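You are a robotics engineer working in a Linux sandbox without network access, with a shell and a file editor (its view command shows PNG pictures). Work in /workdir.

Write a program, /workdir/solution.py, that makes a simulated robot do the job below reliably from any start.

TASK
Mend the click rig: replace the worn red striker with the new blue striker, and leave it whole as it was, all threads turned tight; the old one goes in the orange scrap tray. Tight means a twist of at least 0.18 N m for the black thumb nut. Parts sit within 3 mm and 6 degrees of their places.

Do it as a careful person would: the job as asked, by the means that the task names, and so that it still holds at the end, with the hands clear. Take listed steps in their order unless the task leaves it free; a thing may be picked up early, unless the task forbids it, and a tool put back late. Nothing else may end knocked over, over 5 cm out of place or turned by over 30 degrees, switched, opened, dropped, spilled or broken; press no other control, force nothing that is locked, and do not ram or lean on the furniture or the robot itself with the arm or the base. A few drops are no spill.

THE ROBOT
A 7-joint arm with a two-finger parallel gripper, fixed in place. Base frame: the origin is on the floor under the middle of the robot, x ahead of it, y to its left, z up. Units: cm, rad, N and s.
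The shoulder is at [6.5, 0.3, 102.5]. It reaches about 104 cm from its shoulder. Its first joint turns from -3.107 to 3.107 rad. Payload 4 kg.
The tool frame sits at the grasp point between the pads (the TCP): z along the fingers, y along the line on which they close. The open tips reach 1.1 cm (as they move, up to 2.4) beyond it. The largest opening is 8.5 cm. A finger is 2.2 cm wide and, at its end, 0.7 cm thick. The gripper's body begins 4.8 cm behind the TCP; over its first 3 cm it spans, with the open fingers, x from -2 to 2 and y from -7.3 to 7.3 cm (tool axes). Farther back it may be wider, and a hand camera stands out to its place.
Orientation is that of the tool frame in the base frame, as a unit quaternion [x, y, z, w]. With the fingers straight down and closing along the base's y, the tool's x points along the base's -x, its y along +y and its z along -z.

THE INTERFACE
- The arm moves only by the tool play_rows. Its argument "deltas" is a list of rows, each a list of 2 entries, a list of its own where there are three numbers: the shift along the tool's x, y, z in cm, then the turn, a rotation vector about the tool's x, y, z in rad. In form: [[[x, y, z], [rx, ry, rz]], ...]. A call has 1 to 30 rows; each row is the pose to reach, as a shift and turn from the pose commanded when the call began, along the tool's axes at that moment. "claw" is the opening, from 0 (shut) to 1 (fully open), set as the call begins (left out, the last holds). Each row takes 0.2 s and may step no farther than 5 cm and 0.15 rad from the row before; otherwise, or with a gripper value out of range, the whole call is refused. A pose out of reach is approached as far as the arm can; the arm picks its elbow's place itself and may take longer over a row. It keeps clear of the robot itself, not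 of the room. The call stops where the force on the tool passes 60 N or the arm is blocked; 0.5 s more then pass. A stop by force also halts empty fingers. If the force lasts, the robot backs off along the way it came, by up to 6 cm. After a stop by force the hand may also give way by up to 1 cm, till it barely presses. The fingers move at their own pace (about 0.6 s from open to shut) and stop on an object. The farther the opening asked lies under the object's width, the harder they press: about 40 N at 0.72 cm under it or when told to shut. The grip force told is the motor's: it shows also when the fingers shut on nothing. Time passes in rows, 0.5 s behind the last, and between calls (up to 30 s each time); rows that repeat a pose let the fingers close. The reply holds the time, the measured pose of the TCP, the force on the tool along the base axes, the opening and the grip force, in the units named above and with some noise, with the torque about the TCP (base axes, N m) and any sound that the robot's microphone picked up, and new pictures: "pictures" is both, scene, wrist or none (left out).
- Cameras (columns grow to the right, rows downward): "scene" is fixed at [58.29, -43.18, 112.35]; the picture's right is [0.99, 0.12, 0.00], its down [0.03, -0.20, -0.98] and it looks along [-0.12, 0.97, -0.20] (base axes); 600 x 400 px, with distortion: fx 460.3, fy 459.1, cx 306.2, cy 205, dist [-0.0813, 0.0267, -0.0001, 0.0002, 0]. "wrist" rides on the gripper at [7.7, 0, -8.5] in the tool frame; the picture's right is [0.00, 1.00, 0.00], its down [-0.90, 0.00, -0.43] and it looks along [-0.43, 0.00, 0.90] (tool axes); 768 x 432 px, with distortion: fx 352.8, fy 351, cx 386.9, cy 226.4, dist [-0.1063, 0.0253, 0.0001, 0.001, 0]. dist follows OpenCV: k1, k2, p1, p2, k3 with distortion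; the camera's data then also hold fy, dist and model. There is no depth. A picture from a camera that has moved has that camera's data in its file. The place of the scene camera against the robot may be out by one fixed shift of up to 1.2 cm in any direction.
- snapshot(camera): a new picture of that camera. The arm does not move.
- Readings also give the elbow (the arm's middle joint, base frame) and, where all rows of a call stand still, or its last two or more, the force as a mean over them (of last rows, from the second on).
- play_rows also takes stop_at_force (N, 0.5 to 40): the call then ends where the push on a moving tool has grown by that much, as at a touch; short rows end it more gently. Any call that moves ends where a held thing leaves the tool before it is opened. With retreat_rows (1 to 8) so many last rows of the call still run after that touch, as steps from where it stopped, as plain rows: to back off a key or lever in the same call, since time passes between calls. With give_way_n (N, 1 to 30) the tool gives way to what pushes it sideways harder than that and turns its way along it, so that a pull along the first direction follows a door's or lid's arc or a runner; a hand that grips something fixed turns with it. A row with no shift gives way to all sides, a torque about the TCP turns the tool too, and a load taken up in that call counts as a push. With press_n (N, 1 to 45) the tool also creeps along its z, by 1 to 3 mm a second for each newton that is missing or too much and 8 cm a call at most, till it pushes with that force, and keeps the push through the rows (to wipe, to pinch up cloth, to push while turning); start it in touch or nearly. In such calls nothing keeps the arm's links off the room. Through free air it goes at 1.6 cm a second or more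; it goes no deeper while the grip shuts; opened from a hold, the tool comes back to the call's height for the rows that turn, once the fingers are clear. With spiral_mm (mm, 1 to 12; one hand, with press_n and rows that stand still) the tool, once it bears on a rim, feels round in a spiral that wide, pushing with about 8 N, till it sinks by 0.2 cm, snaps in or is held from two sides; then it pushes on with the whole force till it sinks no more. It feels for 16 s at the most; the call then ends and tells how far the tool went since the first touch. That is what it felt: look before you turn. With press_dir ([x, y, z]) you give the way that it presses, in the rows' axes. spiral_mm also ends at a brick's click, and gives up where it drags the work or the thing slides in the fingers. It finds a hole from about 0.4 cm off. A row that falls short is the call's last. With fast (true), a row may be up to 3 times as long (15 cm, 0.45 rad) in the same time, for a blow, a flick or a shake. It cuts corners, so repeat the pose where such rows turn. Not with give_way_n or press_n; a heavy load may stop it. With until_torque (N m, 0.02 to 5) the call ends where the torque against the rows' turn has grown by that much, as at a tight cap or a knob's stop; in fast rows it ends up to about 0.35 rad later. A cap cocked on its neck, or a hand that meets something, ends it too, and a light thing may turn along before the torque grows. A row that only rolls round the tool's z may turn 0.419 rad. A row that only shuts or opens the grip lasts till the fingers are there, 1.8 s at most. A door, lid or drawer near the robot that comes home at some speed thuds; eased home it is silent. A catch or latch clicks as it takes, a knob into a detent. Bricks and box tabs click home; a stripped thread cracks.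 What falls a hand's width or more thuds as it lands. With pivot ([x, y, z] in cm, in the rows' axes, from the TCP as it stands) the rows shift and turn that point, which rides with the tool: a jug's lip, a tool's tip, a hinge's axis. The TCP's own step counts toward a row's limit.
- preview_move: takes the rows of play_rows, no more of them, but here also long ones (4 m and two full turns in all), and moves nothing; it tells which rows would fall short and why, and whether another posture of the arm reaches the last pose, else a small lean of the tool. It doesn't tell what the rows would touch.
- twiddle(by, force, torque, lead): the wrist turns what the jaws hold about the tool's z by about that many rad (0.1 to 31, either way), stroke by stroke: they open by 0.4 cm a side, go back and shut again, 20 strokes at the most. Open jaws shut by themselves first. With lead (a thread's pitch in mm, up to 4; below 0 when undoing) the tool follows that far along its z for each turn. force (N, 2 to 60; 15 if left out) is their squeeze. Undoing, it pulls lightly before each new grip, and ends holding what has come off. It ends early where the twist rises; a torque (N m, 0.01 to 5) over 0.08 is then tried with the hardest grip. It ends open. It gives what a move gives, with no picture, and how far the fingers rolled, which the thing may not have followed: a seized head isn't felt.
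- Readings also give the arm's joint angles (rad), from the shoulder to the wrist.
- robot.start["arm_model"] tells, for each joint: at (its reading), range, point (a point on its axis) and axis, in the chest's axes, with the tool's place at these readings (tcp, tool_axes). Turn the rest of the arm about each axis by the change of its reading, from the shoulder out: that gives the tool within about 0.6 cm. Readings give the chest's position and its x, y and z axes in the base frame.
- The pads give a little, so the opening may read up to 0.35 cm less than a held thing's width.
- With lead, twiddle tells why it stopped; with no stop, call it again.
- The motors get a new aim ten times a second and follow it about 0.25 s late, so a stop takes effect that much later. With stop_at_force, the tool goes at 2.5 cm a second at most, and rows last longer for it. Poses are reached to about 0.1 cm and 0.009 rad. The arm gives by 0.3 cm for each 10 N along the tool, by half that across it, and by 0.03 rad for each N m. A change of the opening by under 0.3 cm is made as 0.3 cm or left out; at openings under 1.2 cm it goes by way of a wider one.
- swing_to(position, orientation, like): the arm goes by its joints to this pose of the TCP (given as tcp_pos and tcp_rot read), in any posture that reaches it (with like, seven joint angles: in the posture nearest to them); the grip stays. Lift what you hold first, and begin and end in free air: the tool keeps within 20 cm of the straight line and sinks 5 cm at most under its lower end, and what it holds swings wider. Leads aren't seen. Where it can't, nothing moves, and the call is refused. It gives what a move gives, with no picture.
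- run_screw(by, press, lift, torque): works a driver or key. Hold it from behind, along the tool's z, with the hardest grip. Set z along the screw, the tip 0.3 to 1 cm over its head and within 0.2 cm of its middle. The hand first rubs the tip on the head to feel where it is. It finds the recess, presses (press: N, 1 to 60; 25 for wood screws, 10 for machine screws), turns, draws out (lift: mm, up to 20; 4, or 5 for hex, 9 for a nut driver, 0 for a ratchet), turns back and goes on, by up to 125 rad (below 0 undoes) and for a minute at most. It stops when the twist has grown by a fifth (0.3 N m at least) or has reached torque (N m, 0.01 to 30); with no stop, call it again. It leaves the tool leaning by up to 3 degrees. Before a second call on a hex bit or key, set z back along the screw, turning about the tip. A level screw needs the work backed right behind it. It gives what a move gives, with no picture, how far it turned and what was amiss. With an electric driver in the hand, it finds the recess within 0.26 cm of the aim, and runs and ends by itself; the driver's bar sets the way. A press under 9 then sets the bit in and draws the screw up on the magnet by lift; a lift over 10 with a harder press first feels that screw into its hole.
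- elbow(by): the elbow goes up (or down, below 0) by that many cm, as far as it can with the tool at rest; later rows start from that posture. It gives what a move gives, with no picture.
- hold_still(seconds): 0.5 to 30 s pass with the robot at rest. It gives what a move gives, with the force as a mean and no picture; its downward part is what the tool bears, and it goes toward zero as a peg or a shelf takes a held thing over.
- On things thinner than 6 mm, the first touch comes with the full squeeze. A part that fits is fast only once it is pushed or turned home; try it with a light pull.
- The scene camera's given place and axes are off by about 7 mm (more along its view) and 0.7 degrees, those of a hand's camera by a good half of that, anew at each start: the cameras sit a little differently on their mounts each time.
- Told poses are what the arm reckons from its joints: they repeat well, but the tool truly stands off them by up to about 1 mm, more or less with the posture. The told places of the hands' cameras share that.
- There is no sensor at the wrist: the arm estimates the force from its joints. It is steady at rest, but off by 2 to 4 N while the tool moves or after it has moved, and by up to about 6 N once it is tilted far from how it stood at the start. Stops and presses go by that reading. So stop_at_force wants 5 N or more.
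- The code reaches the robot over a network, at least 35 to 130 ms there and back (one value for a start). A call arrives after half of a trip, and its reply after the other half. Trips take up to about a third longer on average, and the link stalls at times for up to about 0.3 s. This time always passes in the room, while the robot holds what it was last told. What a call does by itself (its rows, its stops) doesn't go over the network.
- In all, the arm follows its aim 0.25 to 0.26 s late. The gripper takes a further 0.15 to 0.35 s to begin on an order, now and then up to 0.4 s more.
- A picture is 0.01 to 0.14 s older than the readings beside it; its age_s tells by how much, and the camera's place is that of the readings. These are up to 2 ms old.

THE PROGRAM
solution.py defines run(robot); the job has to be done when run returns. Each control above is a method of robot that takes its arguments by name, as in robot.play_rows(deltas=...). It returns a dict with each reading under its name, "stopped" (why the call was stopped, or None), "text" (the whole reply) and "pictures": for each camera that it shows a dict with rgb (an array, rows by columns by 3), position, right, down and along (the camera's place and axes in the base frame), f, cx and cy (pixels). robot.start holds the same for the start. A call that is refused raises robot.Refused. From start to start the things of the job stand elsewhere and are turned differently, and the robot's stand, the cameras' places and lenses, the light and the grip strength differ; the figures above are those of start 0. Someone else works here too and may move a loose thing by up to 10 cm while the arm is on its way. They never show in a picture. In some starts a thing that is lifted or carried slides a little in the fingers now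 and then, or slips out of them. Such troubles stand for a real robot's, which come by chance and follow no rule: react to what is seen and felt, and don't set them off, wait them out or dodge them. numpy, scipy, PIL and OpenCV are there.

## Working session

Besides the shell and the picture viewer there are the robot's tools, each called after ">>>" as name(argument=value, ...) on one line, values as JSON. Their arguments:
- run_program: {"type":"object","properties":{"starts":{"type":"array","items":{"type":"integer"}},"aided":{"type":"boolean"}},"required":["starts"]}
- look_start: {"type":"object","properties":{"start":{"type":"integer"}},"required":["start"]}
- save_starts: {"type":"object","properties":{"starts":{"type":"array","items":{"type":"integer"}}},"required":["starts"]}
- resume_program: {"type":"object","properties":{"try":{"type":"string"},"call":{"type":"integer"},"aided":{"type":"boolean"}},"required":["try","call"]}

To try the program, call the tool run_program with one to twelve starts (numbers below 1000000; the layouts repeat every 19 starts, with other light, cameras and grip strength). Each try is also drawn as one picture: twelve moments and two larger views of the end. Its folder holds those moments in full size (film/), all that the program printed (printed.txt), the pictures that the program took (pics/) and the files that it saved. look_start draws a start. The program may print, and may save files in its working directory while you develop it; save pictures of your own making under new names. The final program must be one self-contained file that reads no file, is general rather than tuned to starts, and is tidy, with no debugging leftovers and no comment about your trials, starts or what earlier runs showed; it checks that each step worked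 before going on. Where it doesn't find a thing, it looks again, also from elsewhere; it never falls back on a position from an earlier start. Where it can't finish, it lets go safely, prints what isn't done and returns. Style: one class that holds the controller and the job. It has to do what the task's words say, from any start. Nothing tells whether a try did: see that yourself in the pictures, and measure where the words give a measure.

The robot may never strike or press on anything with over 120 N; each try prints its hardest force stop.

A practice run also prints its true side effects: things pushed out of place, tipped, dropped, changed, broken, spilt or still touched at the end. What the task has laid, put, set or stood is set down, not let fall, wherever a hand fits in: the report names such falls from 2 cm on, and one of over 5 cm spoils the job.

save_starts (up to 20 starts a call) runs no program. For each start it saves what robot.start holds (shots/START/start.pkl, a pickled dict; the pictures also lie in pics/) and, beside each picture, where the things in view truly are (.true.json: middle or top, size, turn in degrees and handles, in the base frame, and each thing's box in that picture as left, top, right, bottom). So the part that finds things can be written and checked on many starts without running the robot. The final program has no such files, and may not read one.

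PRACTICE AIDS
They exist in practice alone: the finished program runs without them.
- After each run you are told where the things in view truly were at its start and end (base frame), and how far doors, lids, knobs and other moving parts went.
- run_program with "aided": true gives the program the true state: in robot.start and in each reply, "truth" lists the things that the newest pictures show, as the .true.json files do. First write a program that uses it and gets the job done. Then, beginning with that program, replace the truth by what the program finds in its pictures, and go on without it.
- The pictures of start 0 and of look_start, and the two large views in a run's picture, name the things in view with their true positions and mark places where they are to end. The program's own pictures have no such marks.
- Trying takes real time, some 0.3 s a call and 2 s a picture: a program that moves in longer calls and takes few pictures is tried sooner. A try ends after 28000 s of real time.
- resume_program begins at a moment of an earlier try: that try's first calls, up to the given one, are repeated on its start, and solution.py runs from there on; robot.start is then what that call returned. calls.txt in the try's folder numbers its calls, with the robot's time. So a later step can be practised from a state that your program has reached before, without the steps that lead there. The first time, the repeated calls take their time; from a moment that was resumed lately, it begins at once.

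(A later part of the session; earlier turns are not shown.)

```bash
cd /workdir && cat src/b_job.py | tail -n +421; cat src/c_dev.py; cat dev/build.sh dev/exp.py dev/x1.py dev/after1.py dev/L.py
```

```text
    def touch_bar(self):
        """How much higher the clamp bar's top is felt than it was seen."""
        self.jaws(0)
        top, heights = self.rig @ frame((0, 0, BAR_TOP + finger_reach(0))) @ DOWN, []
        self.must_go(raised(top, 3))
        for _ in range(4):
            if self.feel(raised(top, -3), 5):
                heights.append(self.tool[2, 3] - top[2, 3])
            self.must_go(raised(self.aim, 0.8))
            if len(heights) > 1 and abs(heights[-1] - heights[-2]) < 0.06:
                return np.mean(heights[-2:])
        raise InterruptedError('the clamp bar cannot be felt')

    def survey(self):
        """Fix the rig's pose and the camera's seat on the hand, from all round and by a touch on the bar."""
        self.mount, views = np.eye(4), []
        self.find_rig()
        for x, y, yaw, height in ((2, -12, 0, 36), (2, 0, 0, 29), (0, 1, np.pi / 2, 25), (-3, 0, np.pi, 25),
                                  (-7, 0, 0, 23), (11, 0, 0, 23), (3, 0, 0, 22.7)):
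            if self.swing(self.lookout(x, y, yaw, height)):
                self.read(self.robot.hold_still(seconds=0.5))
                views.append(self.look())
            if 0 < len(views) <= 2:
                found = fit(views[-1:], self.rig, RIG, (3, 3, 3, 0, 0, 0.1), reaches=(64, 32, 16, 8, 4))
                found = found if found.match > 0.62 else spot_rig(views[-1])
                if not found and len(views) == 2:
                    raise InterruptedError('the rig cannot be made out from close by')
                self.rig = found.pose if found else self.rig
        mount_freedom = (1, 1, 1, 0.02, 0.02, 0.02)
        found = fit(views, self.rig, RIG, (1, 1, 1, 0, 0, 0.05), (), mount_freedom, (48, 24, 12, 6, 3))
        if len(views) < 5 or found.match < 0.7:
            raise InterruptedError('the pictures of the rig do not agree')
        self.rig = found.pose
        error = self.touch_bar()
        self.rig = raised(self.rig, error)
        self.mount = inv(views[0].told) @ raised(views[0].told @ found.mount, error)
        for view in views:
            view.eye = view.told @ self.mount
        found = fit(views, self.rig, RIG, (1, 1, 0, 0, 0, 0.05), (), mount_freedom, (6, 3, 2.5))
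        self.rig, self.mount = found.pose, self.mount @ found.mount
        for view in views:
            view.eye = view.told @ self.mount
        self.take_stock(views)

    def take_stock(self, views):
        """Note the places of the upper parts, and find the tray and the spare striker."""
        for part, place, spot in ((self.nuts[0], (-STUD_X, 0, NUT_Z), (18, -11.5)),
                                  (self.nuts[1], (STUD_X, 0, NUT_Z), (21, -18.5)),
                                  (self.bar, (0, 0, BAR_Z), (0, -18.5)), (self.block, (0, 0, BLOCK_Z), (0, -11.5))):
            part.pose = part.home = self.rig @ frame(place)
            part.spot = spot
        self.spare.foot = SPARE_Z
        for part in (self.tray, self.spare):
            part.pose = next((pose for pose in (self.sight(view, part) for view in views) if pose is not None), None)
            self.find(part)
        self.spare.socket = self.spare.pose

    def tell_strikers(self):
        """See which of the two strikers is the red one."""
        for y in (-10, -16, -6):
            self.travel(self.lookout(2, y))
            view = self.look()
            red = likeness(view.rgb, 'red')
            bodies = [carry(self.rig, drum(0.6, (STRIKER_Z + 2.4, STRIKER_Z + 5), x)) for x in (-STRIKER_X, STRIKER_X)]
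            left, right = (red[covered(view, [body], 0)].mean() for body in bodies)
            if abs(left - right) > 0.2:
                break
        else:
            raise RuntimeError('no red striker is to be seen in the rig')
        side = -STRIKER_X if left > right else STRIKER_X
        for part, x, z in ((self.worn, side, STRIKER_Z), (self.buffer, side, BUFFER_Z),
                           (self.good, -side, STRIKER_Z), (self.good_buffer, -side, BUFFER_Z)):
            part.pose = part.home = self.rig @ frame((x, 0, z))
        self.spare.home = self.worn.socket = self.worn.home
        self.buffer.spot = (-18, -15)

    def sits(self, part):
        """Whether a look from where the hand is shows the part in its place."""
        pose = self.match(self.look(), part, part.home, ON_SEAT)
        return pose is not None and apart(pose, part.home) < 0.22

    def confirm(self, part):
        """Make sure that a part just let go sits in its place, if need be by a second look from higher up."""
        if not self.sits(part):
            self.find(part)
            if part.pose is not part.home:
                raise InterruptedError(f'the {part.name} does not sit right')
        part.pose = part.home

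    def in_tray(self):
        """Whether the red striker is seen to lie in the tray."""
        self.find(self.tray)
        view = self.look()
        for patch in colour_patches(view, 'red'):
            middle, _, length = span(on_level(view, patch, self.rig[2, 3] + TRAY_FLOOR + 0.8))
            if length > 2 and gap(middle[None], self.tray.pose, self.tray.bounds)[0] < -0.3:
                return True
        return False

    # ------------------------------------------------------------ handling

    def reach_for(self, part):
        """Bring the open jaws around a part, after a last look from close by."""
        self.jaws(part.opening)
        for _ in range(4):
            goal = self.plan_grip(part)
            hover = raised(goal, max(part.bounds[1][2] - part.low + 2, 4.5 if part.long else 3.5))
            self.travel(hover)
            pose = self.sight(self.look(), part)
            if pose is None:
                raise InterruptedError(f'the {part.name} is no longer where it was seen')
            shift, part.pose = pose @ inv(part.pose), pose
            if apart(shift @ goal, goal) < 0.6 and abs(heading(shift)) < 0.08:
                goal = shift @ goal
                self.must_go(raised(goal, hover[2, 3] - goal[2, 3] - 0.8), step=0.4, rest=0)
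                self.must_go(goal, step=0.4, rest=2, stop_at_force=10)
                return
        raise InterruptedError(f'the {part.name} does not keep still')

    def unscrew(self):
        """Turn the nut between the jaws until it is off its thread and held."""
        options = {}
        for _ in range(7):
            self.twiddle(-31, **options)
            if 'come off' in self.stopped:
                return
            options = {'torque': 1.0} if self.stopped else {}

    def pick(self, part):
        """Take a part that has just been found, a nut off its thread, and draw it clear."""
        self.reach_for(part)
        grip, seated = inv(self.tool) @ part.pose, self.near_seat(part)
        if part.foot and not seated:
            part.socket, seated = part.pose, True
        if part.shape is NUT and seated:
            self.unscrew()
        else:
            self.jaws(part.squeeze)
        if not -0.6 < self.width - part.width < 0.3:
            raise InterruptedError(f'the fingers missed the {part.name}')
        self.held, self.grip = part, squared(grip)
        part.pose = self.tool @ self.grip
        if part.long and not seated and not self.see_grip():
            self.held = None
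            raise InterruptedError(f'the {part.name} is not between the fingers as it should be')
        self.must_go(raised(self.aim, part.draw + 1 if seated else 1), step=0.3, rest=0, stop_at_force=20)

    def release(self):
        part, self.held = self.held, None
        self.jaws(part.opening)
        self.must_go(raised(self.aim, max(part.bounds[1][2] - part.low + 2, 4)), step=0.8)

    def spots(self, part):
        """Places on the table in front of the rig, clear of all that is known, the handiest first."""
        low, high = part.bounds
        plan = box(np.linspace(low[0], high[0], 9), (low[1], high[1]), [0.5])
        boxes = self.obstacles(part)[1:]
        for x, y in sorted(product(range(-24, 25, 3), (-11.5, -15, -18.5)),
                           key=lambda p: np.hypot(p[0] - part.spot[0], p[1] - part.spot[1])):
            pose = self.rig @ frame((x, y, 0))
            if min(gap(carry(pose, plan), *entry).min() for entry in boxes) > 3.5:
                yield pose

    def park(self, part):
        """Set the held part down in its socket, or on a bare piece of the table."""
        if part.socket is not None:
            self.seat(part, part.socket, part.draw)
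            return self.release()
        low, high = part.bounds
        patch = box(np.arange(low[0] - 1.5, high[0] + 1.5, 0.3), np.arange(low[1] - 2, high[1] + 2, 0.3), [0])
        for spot, _ in zip(self.spots(part), range(12)):
            pose = self.plan_place(part, spot)
            if pose is None:
                continue
            aside = self.rig[:3, 1] * (7 if part.long else 0)
            self.travel(self.over(moved(pose @ inv(self.grip), aside)))
            if not is_bare(self.look(), carry(spot, patch), [carry(part.pose, solid) for solid, _ in part.shape]):
                continue
            self.travel(raised(pose, 3.5) @ inv(self.grip))
            self.see_grip()
            self.must_go(raised(pose, 1.5) @ inv(self.grip), step=0.4, rest=0, stop_at_force=10)
            if self.feel(raised(pose, -1.5) @ inv(self.grip)):
                part.pose = pose
                return self.release()
        raise RuntimeError(f'there is no free place for the {part.name}')

    def seat(self, part, place, depth):
        """Lower the held part into or onto its seat; where it meets a rim, lift it and try close by."""
        pose = self.plan_place(part, place)
        if pose is None:
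            raise InterruptedError(f'there is no room to seat the {part.name}')
        self.travel(raised(pose, depth + 2.5) @ inv(self.grip))
        slack = min(0.45 * depth, 1.0)
        for shift in PROBES:
            if not self.see_grip():
                raise InterruptedError(f'the {part.name} has shifted in the fingers')
            goal = moved(pose, shift)
            self.must_go(raised(goal, depth + 0.6) @ inv(self.grip), step=0.4, rest=2, stop_at_force=10)
            touched = self.feel(raised(goal, -0.7) @ inv(self.grip))
            if 0.3 < part.pose[2, 3] - pose[2, 3] < depth - 0.4:
                touched = self.feel(raised(goal, -0.7) @ inv(self.grip), 12)
            if touched and part.pose[2, 3] < pose[2, 3] + slack and self.see_grip():
                if abs(part.pose[2, 3] - pose[2, 3]) < slack:
                    return
            self.must_go(raised(self.aim, max(pose[2, 3] + depth - part.pose[2, 3], 0) + 1.2), step=0.4)
        raise InterruptedError(f'the {part.name} would not go on its seat')

    def regroup(self):
        """Get the hand empty and clear."""
        if self.held:
            try:
                self.line(raised(self.aim, 2), step=0.5, stop_at_force=20)
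                self.park(self.held)
            except InterruptedError as trouble:
                print(f'while setting down: {trouble}')
        if not self.held:
            self.jaws(max(self.width, 3.4))
            self.line(raised(self.aim, 2), step=0.5, stop_at_force=20)

    def attempt(self, step, *arguments):
        """Do a step, starting it anew after a slip, a miss or a part that has been moved."""
        for _ in range(6):
            try:
                return step(*arguments)
            except InterruptedError as trouble:
                print(f'trying again: {trouble}')
                self.regroup()
        raise RuntimeError('the same step went wrong again and again')

    # ------------------------------------------------------------ the job

    def fetch(self, part):
        if self.held is not part:
            self.find(part)
            self.pick(part)

    def take_off(self, part):
        self.fetch(part)
        self.park(part)

    def put_on(self, part):
        self.fetch(part)
        self.seat(part, part.home, part.draw)
        self.release()
        self.confirm(part)

    def screw_on(self, nut):
        """Start a nut on its stud and turn it until the twist holds, with the fingers no longer rolling."""
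        self.fetch(nut)
        self.seat(nut, raised(nut.home, NUT_ENTERED), nut.draw - NUT_ENTERED)
        self.held = None
        for _ in range(7):
            if self.twiddle(31, torque=NUT_TORQUE) < 0.3 and 'torque asked' in self.stopped:
                break
        else:
            raise InterruptedError(f'the {nut.name} does not tighten')
        self.must_go(raised(self.aim, 3.5), step=0.8)
        self.confirm(nut)

    def lay_in_tray(self):
        """Lower the held striker until it touches the tray's floor; tell whether the tray was still there."""
        self.find(self.tray)
        self.see_grip()
        goal = next((goal for goal in self.plan_scrap() if self.cross_to(goal)), None)
        if goal is None:
            raise InterruptedError('there is no room to reach into the tray')
        self.must_go(raised(goal, 4), step=2.0)
        pose = self.match(self.look(), self.tray, self.tray.pose, ON_TABLE)
        if pose is None or apart(pose, self.tray.pose) > 0.8:
            return False
        self.must_go(raised(goal, 1.5), step=0.4, rest=0, stop_at_force=10)
        self.feel(raised(goal, -0.3), 5)
        return True

    def scrap(self, striker):
        self.fetch(striker)
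        if not any(self.lay_in_tray() for _ in range(4)):
            raise InterruptedError('the tray does not keep still')
        self.release()
        if not self.in_tray():
            raise InterruptedError('the worn striker is not in the tray')
        striker.pose = None

    def steps(self):
        """The job, step by step: (words, method, arguments)."""
        upper = self.nuts + [self.bar, self.block]
        return ([('find the rig, the tray and the new striker', self.survey, ())]
                + [(f'take off the {part.name}', self.take_off, (part,)) for part in upper]
                + [('tell the worn striker from the good one', self.tell_strikers, ()),
                   ('take off the buffer', self.take_off, (self.buffer,)),
                   ('lay the worn striker in the tray', self.scrap, (self.worn,))]
                + [(f'put on the {part.name}', self.put_on, (part,))
                   for part in (self.spare, self.buffer, self.block, self.bar)]
                + [(f'tighten the {nut.name}', self.screw_on, (nut,)) for nut in self.nuts])

    def withdraw(self):
        """End with the hand empty and well above the rig."""
        try:
            if self.held:
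                self.regroup()
            if self.rig is not None:
                self.cross_to(self.lookout(0, -10, height=28))
        except (InterruptedError, RuntimeError) as trouble:
            print(f'could not withdraw: {trouble}')

    def mend(self):
        left = self.steps()
        try:
            while left:
                self.attempt(left[0][1], *left[0][2])
                left.pop(0)
        except (RuntimeError, self.robot.Refused) as trouble:
            print(f'stopped: {trouble}. Not done: ' + '; '.join(words for words, _, _ in left))
        self.withdraw()
        if not left:
            print('the rig is mended and the worn striker lies in the tray')


def run(robot):
    RigMender(robot).mend()


import pickle, time, traceback
np.set_printoptions(precision=2, suppress=True, linewidth=200)
TRACE = open('trace.txt', 'w')
def T(*a): print(*a, file=TRACE, flush=True)
class Spy:
    def __init__(s, robot):
        s._r = robot; s.start = robot.start; s.Refused = robot.Refused; s.log = [('start', {}, robot.start)]; s.m = None; s.states = []; s.truth = robot.start.get('truth', [])
    def __getattr__(s, name):
        def call(**kw):
            try: r = getattr(s._r, name)(**kw)
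            except s.Refused as e:
                T(f'!!! refused {name}: {str(e)[:150]}'); raise
            s.log.append((name, kw, r)); n = len(s.log) - 1; m = s.m
            if name == 'snapshot':
                s.truth = r.get('truth', []); T(f'[{n}] snap {kw["camera"]}'); return r
            if m.rig is not None:
                tool = inv(m.rig) @ frame(r['tcp_pos'], Rotation.from_quat(r['tcp_rot']).as_rotvec())
                opts = ' '.join(f'{k}={v:.2f}' for k, v in kw.items() if isinstance(v, (int, float)))
                more = [l for l in r['text'].split('\n') if l.split(':')[0] not in ('time', 'tcp_pos', 'tcp_rot', 'force', 'mean force', 'torque', 'width', 'finger_force', 'elbow', 'chest position', 'chest axes', 'joint angles', 'strokes', "joints allow a turn about the tool's z of")]
                more = ' | '.join(more).replace(": the force on the tool changed by as much as was asked; the commanded pose now lies on the row's line, as far along as the tool got", ' TOUCH')
                T(f"[{n}] {name[:5]} t={r['time']} {tool[:3, 3]} y{np.degrees(heading(tool)):.1f} w={r['width']} Fz={r['force'][2]} {opts} {more[:260]}")
            return r
        return call
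def truth_near(spy, pose, part):
    mid = carry(pose, (0, 0, {'black': 0.78}.get(part.colour, part.bounds[1][2] / 2)))
    c = [(np.linalg.norm(np.array(t['centre']) - mid), k) for k, t in enumerate(spy.truth) if 'centre' in t and part.name.split()[-1] in t['name']]
    if not c: return ''
    t = spy.truth[min(c)[1]]
    return f"err {spy.m.rig[:3, :3].T @ (mid - t['centre'])} tilt {t.get('tilt')}"
_fit = fit
def fit(views, *a, **k):
    f = _fit(views, *a, **k); T(f'      fit m{f.match:.2f} n{f.count}'); return f
def instrument(spy, m):
    def wrap_(name, after=None):
        f = getattr(m, name)
        def g(*a):
            if after is None: T(f'--- {name} {getattr(a[0], "name", "") if a else ""}')
            try: r = f(*a)
            except InterruptedError as e:
                if after is None: T(f'!!! {name}: {e}')
                raise
            if after: after(r, *a)
            return r
        setattr(m, name, g)
    for n in ('find', 'pick', 'park', 'seat', 'confirm', 'regroup', 'release'): wrap_(n)
    loc = lambda P: f'{(inv(m.rig) @ P)[:3, 3]} y{np.degrees(heading(inv(m.rig) @ P)):.1f}'
    wrap_('match', lambda r, v, p, *a: T(f'    match {p.name}', None if r is None else loc(r) + ' ' + truth_near(spy, r, p)))
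    def sg(r):
        d = lambda G: f'{G[:3, 3]} p{np.degrees(np.arctan2(-G[0, 2], -G[2, 2])):.1f}'
        T('    grip', r, d(m.grip), truth_near(spy, m.tool @ m.grip, m.held))
    wrap_('see_grip', sg)
    at_ = m.attempt
    def attempt(step, *a):
        k = len(spy.states); T(f'=== step {k} {step.__name__} {a[0].name if a else ""} call {len(spy.log) - 1}')
        spy.states.append((len(spy.log) - 1, pickle.dumps({k: v for k, v in vars(m).items() if k != 'robot' and not callable(v)})))
        return at_(step, *a)
    m.attempt = attempt
    def sv(r):
        T('RIG', np.round(m.rig[:3, 3], 3).tolist(), np.degrees(heading(m.rig)).round(3), 'mount', m.mount[:3, 3], rotvec(m.mount) * 1000)
        spy.cal = (m.rig, m.mount)
    wrap_('survey', sv)
AFTER = lambda m: None
_Mender, _run = RigMender, run
def run(robot):
    global RigMender
    spy = Spy(robot); spy.cal = None
    def make(r):
        spy.m = _Mender(r); instrument(spy, spy.m); return spy.m
    RigMender = make
    try: _run(spy); AFTER(spy.m)
    except Exception:
        T(traceback.format_exc()); raise
    finally:
        pickle.dump((spy.log, spy.cal), open('log.pkl', 'wb')); pickle.dump(spy.states, open('states.pkl', 'wb'))
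#!/bin/bash
cd /workdir
if [ "$1" = final ]; then cat src/a_vision.py src/b_job.py > solution.py; else cat src/a_vision.py src/b_job.py src/c_dev.py $2 > solution.py; fi
python3 -m py_compile solution.py && wc -l solution.py
"""usage: exp.py RUN body.py  -> builds solution.py that runs body(m, spy) with RUN's calibration"""
import sys,pickle,base64,numpy as np
L,cal=pickle.load(open(f'/workdir/runs/{sys.argv[1]}/log.pkl','rb'))[:2]
s=L[0][2]
arm={k:np.array(v).tolist() for k,v in s['arm_model'].items() if not isinstance(v,str)}
src=''.join(open(f'/workdir/src/{f}').read() for f in ('a_vision.py','b_job.py','c_dev.py'))
src+=f'''
ARM={arm!r}; CAL={[c.tolist() for c in cal]!r}
{open(sys.argv[2]).read()}
def run(robot):
    robot.start['arm_model']=ARM
    spy=Spy(robot); m=spy.m=_Mender(spy); instrument(spy,m); m.rig,m.mount=(np.array(c) for c in CAL)
    try: body(m,spy)
    except Exception: T(traceback.format_exc())
    pickle.dump((spy.log,(m.rig,m.mount)),open('log.pkl','wb'))
'''
open('/workdir/solution.py','w').write(src)
def body(m,spy):
    at=lambda x,z: m.rig@frame((x,0,z))
    b=new_part('buffer', BUFFER, 'orange', at(-1.6, BUFFER_Z), 1.55, 3.4, 0.25, 0.9)
    grip=frame((0.01,0,2.66))@DOWN
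    def tr():
        m.look()
        for t in spy.truth:
            c=carry(inv(m.rig),t['centre']) if 'centre' in t else None
            if c is not None and abs(c[0]+1.6)<2 and abs(c[1])<2 and c[2]>6: T('   ',t['name'],c,'tilt',t['tilt'],'inhand',carry(inv(m.tool),t['centre']))
        T('    ff',spy.log[-2][2]['finger_force'])
    m.travel(raised(b.home,3.4)@inv(grip)); tr()
    for sq in (0.9,0.0):
        m.jaws(sq); tr()
        for dx,dy in ((0.15,0),(-0.2,0),(0,0.2)):
            T('=====',sq,dx,dy)
            p=b.home@frame((dx,dy,0))@inv(grip)
            m.must_go(raised(p,1.5),step=0.4,rest=2)
            m.feel(raised(p,-0.4),5); tr()
            if m.tool[2,3]>p[2,3]+0.3:
                m.line(m.aim,rest=2,press_n=6,spiral_mm=3); tr()
            m.must_go(raised(m.aim,p[2,3]+2-m.tool[2,3]),step=0.4)
def AFTER(m):
    n = m.nuts[0]
    if n.pose is n.home and m.nuts[1].pose is m.nuts[1].home and m.worn.pose is None:
        T('=== recheck'); m.reach_for(n); m.twiddle(3, torque=0.25); m.must_go(raised(m.aim, 8))
import sys,pickle,time,json; sys.path[:0]=['/workdir/dev']
exec(open('/workdir/src/a_vision.py').read()+open('/workdir/src/b_job.py').read())
from geo import rigframe
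from mont import mont
np.set_printoptions(precision=2, suppress=True, linewidth=170)
def rig(s):
    o,Q=rigframe(s%19); T=np.eye(4); T[:3,:3]=Q; T[:3,3]=o+[0,0,75]; return T
class Log:
    def __init__(s,run):
        s.L,s.cal=pickle.load(open(f'/workdir/runs/{run}/log.pkl','rb')); s.start=int(run.split('start')[1]); s.true=rig(s.start)
        s.rig,s.mount=s.cal if s.cal else (s.true,np.eye(4)); s.snaps=[i for i,x in enumerate(s.L) if x[0]=='snapshot']
    def state(s,i):
        while s.L[i][0]=='snapshot': i-=1
        r=s.L[i][2]; return frame(r['tcp_pos'],Rotation.from_quat(r['tcp_rot']).as_rotvec()),r['width']
    def view(s,i,mount=None):
        v=make_view(s.L[i][2]['pictures']['wrist']); v.eye=v.told@(s.mount if mount is None else mount); v.tool,v.width=s.state(i)
        v.hand=[carry(v.tool,x) for x in finger_solids(v.width)]; v.truth=s.L[i][2].get('truth',[]); return v
    def im(s,i,crop=None,k=1,cam=None):
        p=s.L[i][2]['pictures']; a=p[cam or next(iter(p))]['rgb'][:,:,::-1].copy()
        if crop: a=a[crop[1]:crop[3],crop[0]:crop[2]]
        a=cv2.resize(a,None,fx=k,fy=k,interpolation=cv2.INTER_CUBIC); cv2.putText(a,f'{s.start}:{i}',(3,16),0,0.6,(0,0,255),2); return a
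def draw(v,items,k=2,crop=None,label=None):
    im=cv2.resize(np.clip(v.rgb[:,:,::-1],0,255).astype(np.uint8),None,fx=k,fy=k,interpolation=cv2.INTER_CUBIC)
    for pose,shape in items:
        for p,n,c in outlines(v,pose,shape):
            for u in project(v,carry(pose,p)): cv2.circle(im,(int((u[0]+.5)*k),int((u[1]+.5)*k)),1,(255,0,255),-1)
    if crop: im=im[crop[1]*k:crop[3]*k,crop[0]*k:crop[2]*k].copy()
    if label is not None: cv2.putText(im,str(label),(3,16),0,0.6,(0,0,255),2)
    return im
```

```bash
cd /workdir && ls runs | tail -20 && ls runs/013_start190 && for s in 190 192 193 194 195 196 197 202 208; do echo "######## $s"; awk '/=== step 10 /,/=== step 12 /' runs/013_start$s/trace.txt | grep -E "stop_at_force|grip|===|!!!" | cut -c1-150 | awk '/step 10|step 11/{print} /TOUCH|force=12|grip/{print}' | head -30; done
```

```text
011_start104
011_start105
011_start109
011_start115
011_start118
011_start122
011_start128
012_start128
013_start190
013_start192
013_start193
013_start194
013_start195
013_start196
013_start197
013_start201
013_start202
013_start206
013_start207
013_start208
calls.txt
film
film.png
log.pkl
pics
printed.txt
solution.py
states.pkl
trace.txt
######## 190
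=== step 10 put_on coil block call 227
    grip True [-2.08  0.    3.03] p-0.1 err [-0.03  0.07  0.07] tilt 0
    grip True [-2.05  0.    3.03] p-0.1 err [0.03 0.   0.05] tilt 0
[246] play_ t=783.6 [ 2.08  0.01 14.47] y0.0 w=3.21 Fz=-2.2 stop_at_force=6.00 stopped in row 30 TOUCH
    grip True [-2.03  0.    3.03] p-0.1 err [-0.01  0.09  0.09] tilt 0
=== step 11 put_on clamp bar call 250
    grip True [-1.96  0.    2.51] p0.2 err [-0.06  0.03  0.07] tilt 0
    grip True [-1.96  0.    2.51] p0.2 err [-0.04 -0.03  0.07] tilt 0
[269] play_ t=815.0 [ 1.97  0.03 16.53] y0.0 w=2.4 Fz=1.7 stop_at_force=6.00 stopped in row 18 TOUCH
    grip True [-1.96  0.    2.51] p0.2 err [0.02 0.05 0.09] tilt 0
######## 192
=== step 10 put_on coil block call 227
    grip True [-2.03  0.    3.09] p-0.1 err [0.03 0.02 0.01] tilt 0
    grip True [-2.    0.    3.09] p-0.1 err [0.05 0.04 0.02] tilt 0
[246] play_ t=799.6 [ 2.03  0.06 17.67] y-0.1 w=3.2 Fz=0.2 stop_at_force=6.00 stopped in row 15 TOUCH
[247] play_ t=801.9 [ 1.91  0.05 17.24] y0.1 w=3.2 Fz=1.0 stop_at_force=12.00 stopped in row 8 TOUCH
    grip True [-1.89  0.    3.19] p3.7 err [ 0.16 -0.01  0.06] tilt 4
[251] play_ t=809.6 [ 2.11  0.05 17.65] y0.1 w=3.2 Fz=-0.3 stop_at_force=6.00 stopped in row 14 TOUCH
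[252] play_ t=811.8 [ 2.06  0.09 17.2 ] y-0.1 w=3.2 Fz=0.3 stop_at_force=12.00 stopped in row 7 TOUCH
    grip True [-1.67  0.    3.25] p7.1 err [0.2  0.04 0.02] tilt 3
[256] play_ t=818.0 [ 2.13  0.09 19.13] y-0.0 w=3.2 Fz=-2.2 stop_at_force=6.00 stopped in row 6 TOUCH
    grip True [-1.65  0.    3.25] p7.1 err [0.23 0.03 0.07] tilt 0
[260] play_ t=822.9 [ 1.9   0.17 19.26] y0.1 w=3.2 Fz=0.2 stop_at_force=6.00 stopped in row 5 TOUCH
    grip True [-1.66  0.    3.25] p7.1 err [0.23 0.03 0.03] tilt 0
[264] play_ t=827.9 [ 1.86  0.09 19.26] y0.1 w=3.2 Fz=0.3 stop_at_force=6.00 stopped in row 6 TOUCH
    grip True [-1.64  0.    3.25] p7.1 err [ 0.26 -0.01  0.09] tilt 0
[268] play_ t=832.7 [ 1.94 -0.05 19.27] y0.1 w=3.2 Fz=-0.8 stop_at_force=6.00 stopped in row 6 TOUCH
    grip True [-1.66  0.    3.25] p7.1 err [0.22 0.04 0.05] tilt 0
[272] play_ t=837.5 [ 2.04 -0.08 19.24] y0.1 w=3.2 Fz=1.7 stop_at_force=6.00 stopped in row 6 TOUCH
    grip True [-1.65  0.    3.25] p7.1 err [0.18 0.   0.09] tilt 0
[276] play_ t=844.0 [ 2.13 -0.   17.65] y0.1 w=3.2 Fz=0.0 stop_at_force=6.00 stopped in row 14 TOUCH
[277] play_ t=845.8 [ 2.13  0.02 17.65] y-0.0 w=3.2 Fz=-0.4 stop_at_force=12.00 stopped in row 6 TOUCH
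    grip True [-1.64  0.    3.25] p7.1 err [ 0.23 -0.04  0.07] tilt 0
[281] play_ t=851.2 [ 2.14  0.25 19.25] y0.1 w=3.2 Fz=-0.1 stop_at_force=6.00 stopped in row 5 TOUCH
    grip True [-1.65  0.    3.25] p7.1 err [0.28 0.02 0.06] tilt 0
[285] play_ t=856.1 [ 2.    0.33 19.24] y0.1 w=3.2 Fz=-1.6 stop_at_force=6.00 stopped in row 6 TOUCH
    grip True [-1.66  0.    3.25] p7.1 err [ 0.26 -0.03  0.05] tilt 0
[289] play_ t=861.3 [ 1.85  0.3  19.25] y0.1 w=3.2 Fz=1.2 stop_at_force=6.00 stopped in row 5 TOUCH
    grip True [-1.65  0.    3.25] p7.1 err [0.22 0.04 0.04] tilt 0
[293] play_ t=866.4 [ 1.69  0.19 19.26] y0.1 w=3.2 Fz=-1.3 stop_at_force=6.00 stopped in row 6 TOUCH
    grip True [-1.67  0.    3.25] p7.1 err [0.27 0.01 0.02] tilt 0
######## 193
=== step 10 put_on coil block call 235
    grip True [-2.02  0.    3.04] p0.1 err [-0.09 -0.05  0.01] tilt 0
    grip True [-2.02  0.    3.04] p0.1 err [-0.09 -0.04  0.  ] tilt 0
[254] play_ t=792.4 [ 2.02  0.07 14.48] y0.2 w=3.2 Fz=-2.9 stop_at_force=6.00 stopped in row 30 TOUCH
    grip True [-2.02  0.    3.04] p0.1 err [-0.06  0.04  0.03] tilt 0
=== step 11 put_on clamp bar call 258
    grip True [-1.97  0.    2.53] p-0.0 err [-0.06 -0.02 -0.  ] tilt 0
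    grip True [-1.98  0.    2.53] p-0.0 err [-0.01 -0.04  0.03] tilt 0
[277] play_ t=823.6 [ 2.03 -0.   17.05] y0.2 w=2.4 Fz=-1.8 stop_at_force=6.00 stopped in row 15 TOUCH
[278] play_ t=825.5 [ 1.99 -0.04 16.53] y0.2 w=2.4 Fz=8.3 stop_at_force=12.00 
    grip True [-1.96  0.    2.53] p-0.0 err [-0.03 -0.06 -0.03] tilt 0
[282] play_ t=833.5 [ 1.94  0.09 16.54] y0.2 w=2.4 Fz=-0.4 stop_at_force=6.00 stopped in row 17 TOUCH
    grip True [-1.98  0.    2.53] p-0.0 err [-0.1  -0.03 -0.01] tilt 0
######## 194
=== step 10 put_on coil block call 229
    grip True [-2.    0.    3.06] p-0.2 err [-0.09  0.01 -0.  ] tilt 0
    grip True [-1.96  0.    3.06] p-0.2 err [0.04 0.01 0.03] tilt 0
[248] play_ t=800.1 [ 1.96 -0.05 14.47] y0.0 w=3.2 Fz=-1.2 stop_at_force=6.00 stopped in row 30 TOUCH
    grip True [-1.98  0.    3.06] p-0.2 err [ 0.02  0.02 -0.02] tilt 0
=== step 11 put_on clamp bar call 252
    grip True [-2.02  0.    2.51] p0.1 err [-0.06 -0.01 -0.  ] tilt 0
    grip True [-1.98  0.    2.51] p0.1 err [-0.03  0.01 -0.03] tilt 0
[271] play_ t=832.3 [ 2.03  0.07 16.55] y0.0 w=2.41 Fz=2.7 stop_at_force=6.00 stopped in row 18 TOUCH
    grip True [-2.02  0.    2.51] p0.1 err [-0.07  0.04  0.02] tilt 0
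######## 195
=== step 10 put_on coil block call 229
    grip True [-2.05  0.    3.03] p-0.2 err [0.01 0.01 0.01] tilt 0
    grip True [-2.05  0.    3.03] p-0.2 err [-0.06 -0.08  0.02] tilt 0
[248] play_ t=800.4 [ 2.11  0.03 17.66] y-0.1 w=3.19 Fz=-2.2 stop_at_force=6.00 stopped in row 15 TOUCH
[249] play_ t=802.1 [ 2.07 -0.02 17.64] y-0.0 w=3.19 Fz=-3.1 stop_at_force=12.00 stopped in row 6 TOUCH
    grip True [-2.06  0.    3.03] p-0.2 err [-0.05  0.    0.  ] tilt 0
[253] play_ t=809.3 [ 2.09 -0.02 17.67] y-0.1 w=3.19 Fz=0.0 stop_at_force=6.00 stopped in row 14 TOUCH
[254] play_ t=811.0 [ 2.09 -0.02 17.67] y-0.1 w=3.19 Fz=-0.9 stop_at_force=12.00 stopped in row 6 TOUCH
    grip True [-2.04  0.    3.03] p-0.2 err [-0.04  0.01 -0.02] tilt 0
[258] play_ t=816.6 [ 2.21 -0.   19.26] y-0.1 w=3.19 Fz=0.3 stop_at_force=6.00 stopped in row 6 TOUCH
    grip True [-2.04  0.    3.03] p-0.2 err [-0.08 -0.05  0.05] tilt 0
[262] play_ t=823.0 [ 2.1   0.16 17.66] y-0.1 w=3.19 Fz=-1.6 stop_at_force=6.00 stopped in row 15 TOUCH
[263] play_ t=824.7 [ 2.11  0.16 17.66] y-0.1 w=3.19 Fz=-2.5 stop_at_force=12.00 stopped in row 6 TOUCH
    grip True [-2.05  0.    3.03] p-0.2 err [-0.07 -0.01 -0.04] tilt 0
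[267] play_ t=831.9 [ 1.98  0.15 17.57] y-0.0 w=3.19 Fz=-3.1 stop_at_force=6.00 stopped in row 14 TOUCH
[268] play_ t=836.4 [ 2.    0.16 14.46] y-0.0 w=3.19 Fz=6.6 stop_at_force=12.00 
    grip True [-2.06  0.    3.03] p-0.2 err [-0.03 -0.04  0.04] tilt 0
[272] play_ t=844.9 [ 1.89 -0.   17.66] y-0.1 w=3.19 Fz=-3.1 stop_at_force=6.00 stopped in row 14 TOUCH
[273] play_ t=846.7 [ 1.89 -0.01 17.66] y-0.1 w=3.19 Fz=-3.1 stop_at_force=12.00 stopped in row 6 TOUCH
    grip True [-2.03  0.    3.03] p-0.2 err [-0.04 -0.02  0.  ] tilt 0
[277] play_ t=852.2 [ 1.95 -0.12 19.26] y-0.0 w=3.19 Fz=-2.8 stop_at_force=6.00 stopped in row 6 TOUCH
    grip True [-2.05  0.    3.03] p-0.2 err [ 0.02 -0.04  0.02] tilt 0
[281] play_ t=858.8 [ 2.02 -0.02 17.71] y-0.0 w=3.19 Fz=-1.2 stop_at_force=6.00 stopped in row 14 TOUCH
[282] play_ t=860.6 [ 2.04 -0.01 17.65] y-0.0 w=3.19 Fz=-1.9 stop_at_force=12.00 stopped in row 7 TOUCH
    grip True [-2.02  0.    3.03] p-0.2 err [ 0.04  0.03 -0.06] tilt 1
[286] play_ t=866.3 [ 2.3  -0.01 19.28] y-0.0 w=3.19 Fz=-1.3 stop_at_force=6.00 stopped in row 6 TOUCH
    grip True [-2.04  0.    3.03] p-0.2 err [-0.04  0.02  0.05] tilt 1
[290] play_ t=871.2 [ 2.25  0.19 19.28] y-0.0 w=3.19 Fz=-1.1 stop_at_force=6.00 stopped in row 6 TOUCH
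    grip True [-2.03  0.    3.03] p-0.2 err [ 0.01 -0.03 -0.01] tilt 1
[294] play_ t=876.1 [ 2.11  0.19 19.1 ] y-0.1 w=3.19 Fz=-2.3 stop_at_force=6.00 stopped in row 6 TOUCH
######## 196
=== step 10 put_on coil block call 245
    grip True [-1.98  0.    3.07] p0.0 err [-0.03  0.01 -0.01] tilt 0
    grip True [-1.94  0.    3.07] p0.0 err [ 0.08  0.01 -0.04] tilt 0
[264] play_ t=809.9 [ 1.94  0.06 17.65] y0.1 w=3.21 Fz=-0.8 stop_at_force=6.00 stopped in row 15 TOUCH
[265] play_ t=811.5 [ 1.94  0.03 17.59] y0.1 w=3.21 Fz=-1.6 stop_at_force=12.00 stopped in row 5 TOUCH
    grip True [-1.98  0.    3.07] p0.0 err [0.04 0.03 0.04] tilt 0
[269] play_ t=819.1 [ 2.01  0.02 17.54] y0.1 w=3.21 Fz=-2.0 stop_at_force=6.00 stopped in row 15 TOUCH
[270] play_ t=823.5 [ 2.02  0.01 14.47] y0.1 w=3.21 Fz=7.3 stop_at_force=12.00 
    grip True [-1.99  0.    3.07] p0.0 err [ 0.02 -0.04 -0.02] tilt 0
[274] play_ t=832.2 [ 2.06  0.05 17.63] y0.1 w=3.21 Fz=-1.6 stop_at_force=6.00 stopped in row 15 TOUCH
[275] play_ t=833.9 [ 2.06  0.05 17.63] y0.1 w=3.21 Fz=-2.0 stop_at_force=12.00 stopped in row 6 TOUCH
    grip True [-1.97  0.    3.07] p0.0 err [ 0.01 -0.03  0.03] tilt 0
[279] play_ t=839.8 [ 1.91  0.12 19.23] y0.1 w=3.21 Fz=-1.2 stop_at_force=6.00 stopped in row 7 TOUCH
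    grip True [-2.    0.    3.07] p0.0 err [0.02 0.01 0.05] tilt 0
[283] play_ t=846.5 [ 1.84  0.04 17.64] y0.1 w=3.21 Fz=-1.7 stop_at_force=6.00 stopped in row 14 TOUCH
[284] play_ t=848.3 [ 1.84  0.02 17.64] y0.1 w=3.21 Fz=-1.6 stop_at_force=12.00 stopped in row 6 TOUCH
    grip True [-1.99  0.    3.07] p0.0 err [ 0.01 -0.06 -0.  ] tilt 0
[288] play_ t=856.1 [ 1.87 -0.13 17.66] y0.1 w=3.21 Fz=-1.2 stop_at_force=6.00 stopped in row 15 TOUCH
[289] play_ t=857.7 [ 1.88 -0.12 17.66] y0.1 w=3.21 Fz=-1.8 stop_at_force=12.00 stopped in row 5 TOUCH
    grip True [-2.    0.    3.07] p0.0 err [-0.01  0.01 -0.03] tilt 0
[293] play_ t=865.0 [ 1.97 -0.13 17.64] y-0.0 w=3.21 Fz=-0.6 stop_at_force=6.00 stopped in row 15 TOUCH
[294] play_ t=867.3 [ 1.99 -0.1  16.91] y0.1 w=3.21 Fz=-1.0 stop_at_force=12.00 stopped in row 9 TOUCH
    grip True [-2.03  0.    2.95] p-3.1 err [ 0.01 -0.03  0.02] tilt 4
[298] play_ t=877.8 [ 2.02 -0.08 19.57] y-0.3 w=3.21 Fz=-1.1 stop_at_force=6.00 stopped in row 22 TOUCH
    grip True [-1.95  0.    3.25] p-3.6 err [ 0.02  0.06 -0.05] tilt 2
[302] play_ t=882.8 [ 1.91  0.22 19.56] y-0.3 w=3.21 Fz=-0.5 stop_at_force=6.00 stopped in row 6 TOUCH
    grip True [-1.97  0.    3.25] p-3.6 err [ 0.03  0.04 -0.06] tilt 1
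[306] play_ t=887.9 [ 1.76  0.36 19.53] y-0.3 w=3.21 Fz=-1.5 stop_at_force=6.00 stopped in row 7 TOUCH
    grip True [-1.98  0.    3.25] p-3.6 err [-0.01  0.03 -0.01] tilt 1
[310] play_ t=892.9 [ 1.65  0.25 19.54] y-0.3 w=3.21 Fz=-1.1 stop_at_force=6.00 stopped in row 6 TOUCH
######## 197
=== step 10 put_on coil block call 270
    grip True [-2.02  0.    3.06] p0.1 
    grip True [-2.03  0.    3.03] p0.2 
    grip True [-2.01  0.    3.03] p0.2 
[305] play_ t=865.5 [ 1.98  0.07 17.53] y-0.0 w=3.18 Fz=-3.3 stop_at_force=6.00 stopped in row 15 TOUCH
[306] play_ t=867.5 [ 1.99  0.11 17.17] y-0.0 w=3.18 Fz=-2.5 stop_at_force=12.00 stopped in row 7 TOUCH
    grip True [-1.95  0.    3.15] p3.5 
[310] play_ t=878.1 [ 2.12  0.03 14.43] y-0.0 w=3.18 Fz=-0.5 stop_at_force=6.00 stopped in row 30 TOUCH
    grip True [-1.97  0.    3.15] p3.5 
=== step 11 put_on clamp bar call 314
    grip True [-2.03  0.    2.5 ] p0.0 err [-0.    0.09  0.  ] tilt 180
    grip True [-2.01  0.    2.5 ] p0.0 err [ 0.05  0.04 -0.01] tilt 180
[333] play_ t=909.1 [ 2.03  0.07 16.76] y-0.1 w=2.41 Fz=-0.1 stop_at_force=6.00 stopped in row 16 TOUCH
    grip True [-2.01  0.    2.45] p-1.3 err [0.03 0.06 0.03] tilt 178
    grip True [-1.94  0.    2.53] p-1.5 err [ 0.04  0.02 -0.03] tilt 178
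[360] play_ t=939.4 [ 1.88  0.06 16.6 ] y-0.1 w=2.41 Fz=1.0 stop_at_force=6.00 stopped in row 18 TOUCH
    grip True [-1.96  0.    2.53] p-1.5 err [0.02 0.05 0.01] tilt 180
######## 202
=== step 10 put_on coil block call 227
    grip True [-1.97  0.    3.08] p0.0 err [-0.11  0.06  0.01] tilt 0
    grip True [-1.99  0.    3.08] p0.0 err [-0.1   0.06  0.01] tilt 0
[246] play_ t=773.4 [ 2.02  0.01 17.66] y-0.1 w=3.2 Fz=-1.8 stop_at_force=6.00 stopped in row 15 TOUCH
[247] play_ t=775.0 [ 2.01  0.03 17.66] y-0.1 w=3.2 Fz=-2.1 stop_at_force=12.00 stopped in row 5 TOUCH
    grip True [-1.95  0.    3.08] p0.0 err [-0.12  0.05 -0.  ] tilt 0
[251] play_ t=785.4 [ 1.94  0.03 14.49] y-0.1 w=3.2 Fz=-1.5 stop_at_force=6.00 stopped in row 30 TOUCH
    grip True [-1.95  0.    3.08] p0.0 err [-0.08  0.    0.01] tilt 0
=== step 11 put_on clamp bar call 255
    grip True [-1.99  0.    2.5 ] p-0.0 err [-0.04  0.02 -0.01] tilt 0
    grip True [-2.01  0.    2.5 ] p-0.0 err [-0.1  -0.01  0.01] tilt 0
[274] play_ t=815.9 [ 2.01  0.06 16.5 ] y-0.1 w=2.41 Fz=1.8 stop_at_force=6.00 stopped in row 18 TOUCH
    grip True [-1.99  0.    2.5 ] p-0.0 err [-0.04  0.03 -0.01] tilt 0
######## 208
=== step 10 put_on coil block call 229
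    grip True [-1.98  0.    3.03] p0.1 err [-0.13  0.    0.12] tilt 0
    grip True [-2.    0.    3.03] p0.1 err [-0.08  0.03  0.07] tilt 0
[248] play_ t=809.3 [ 2.01  0.01 14.46] y0.1 w=3.2 Fz=-1.4 stop_at_force=6.00 stopped in row 30 TOUCH
    grip True [-2.02  0.    3.03] p0.1 err [-0.1   0.07  0.13] tilt 0
=== step 11 put_on clamp bar call 252
    grip True [-2.    0.    2.52] p-0.0 err [-0.05  0.02  0.1 ] tilt 0
    grip True [-2.02  0.    2.52] p-0.0 err [-0.11  0.01  0.09] tilt 0
[271] play_ t=841.5 [ 2.04  0.01 16.51] y0.2 w=2.4 Fz=1.3 stop_at_force=6.00 stopped in row 18 TOUCH
    grip True [-2.    0.    2.52] p-0.0 err [-0.06  0.06  0.08] tilt 0
```

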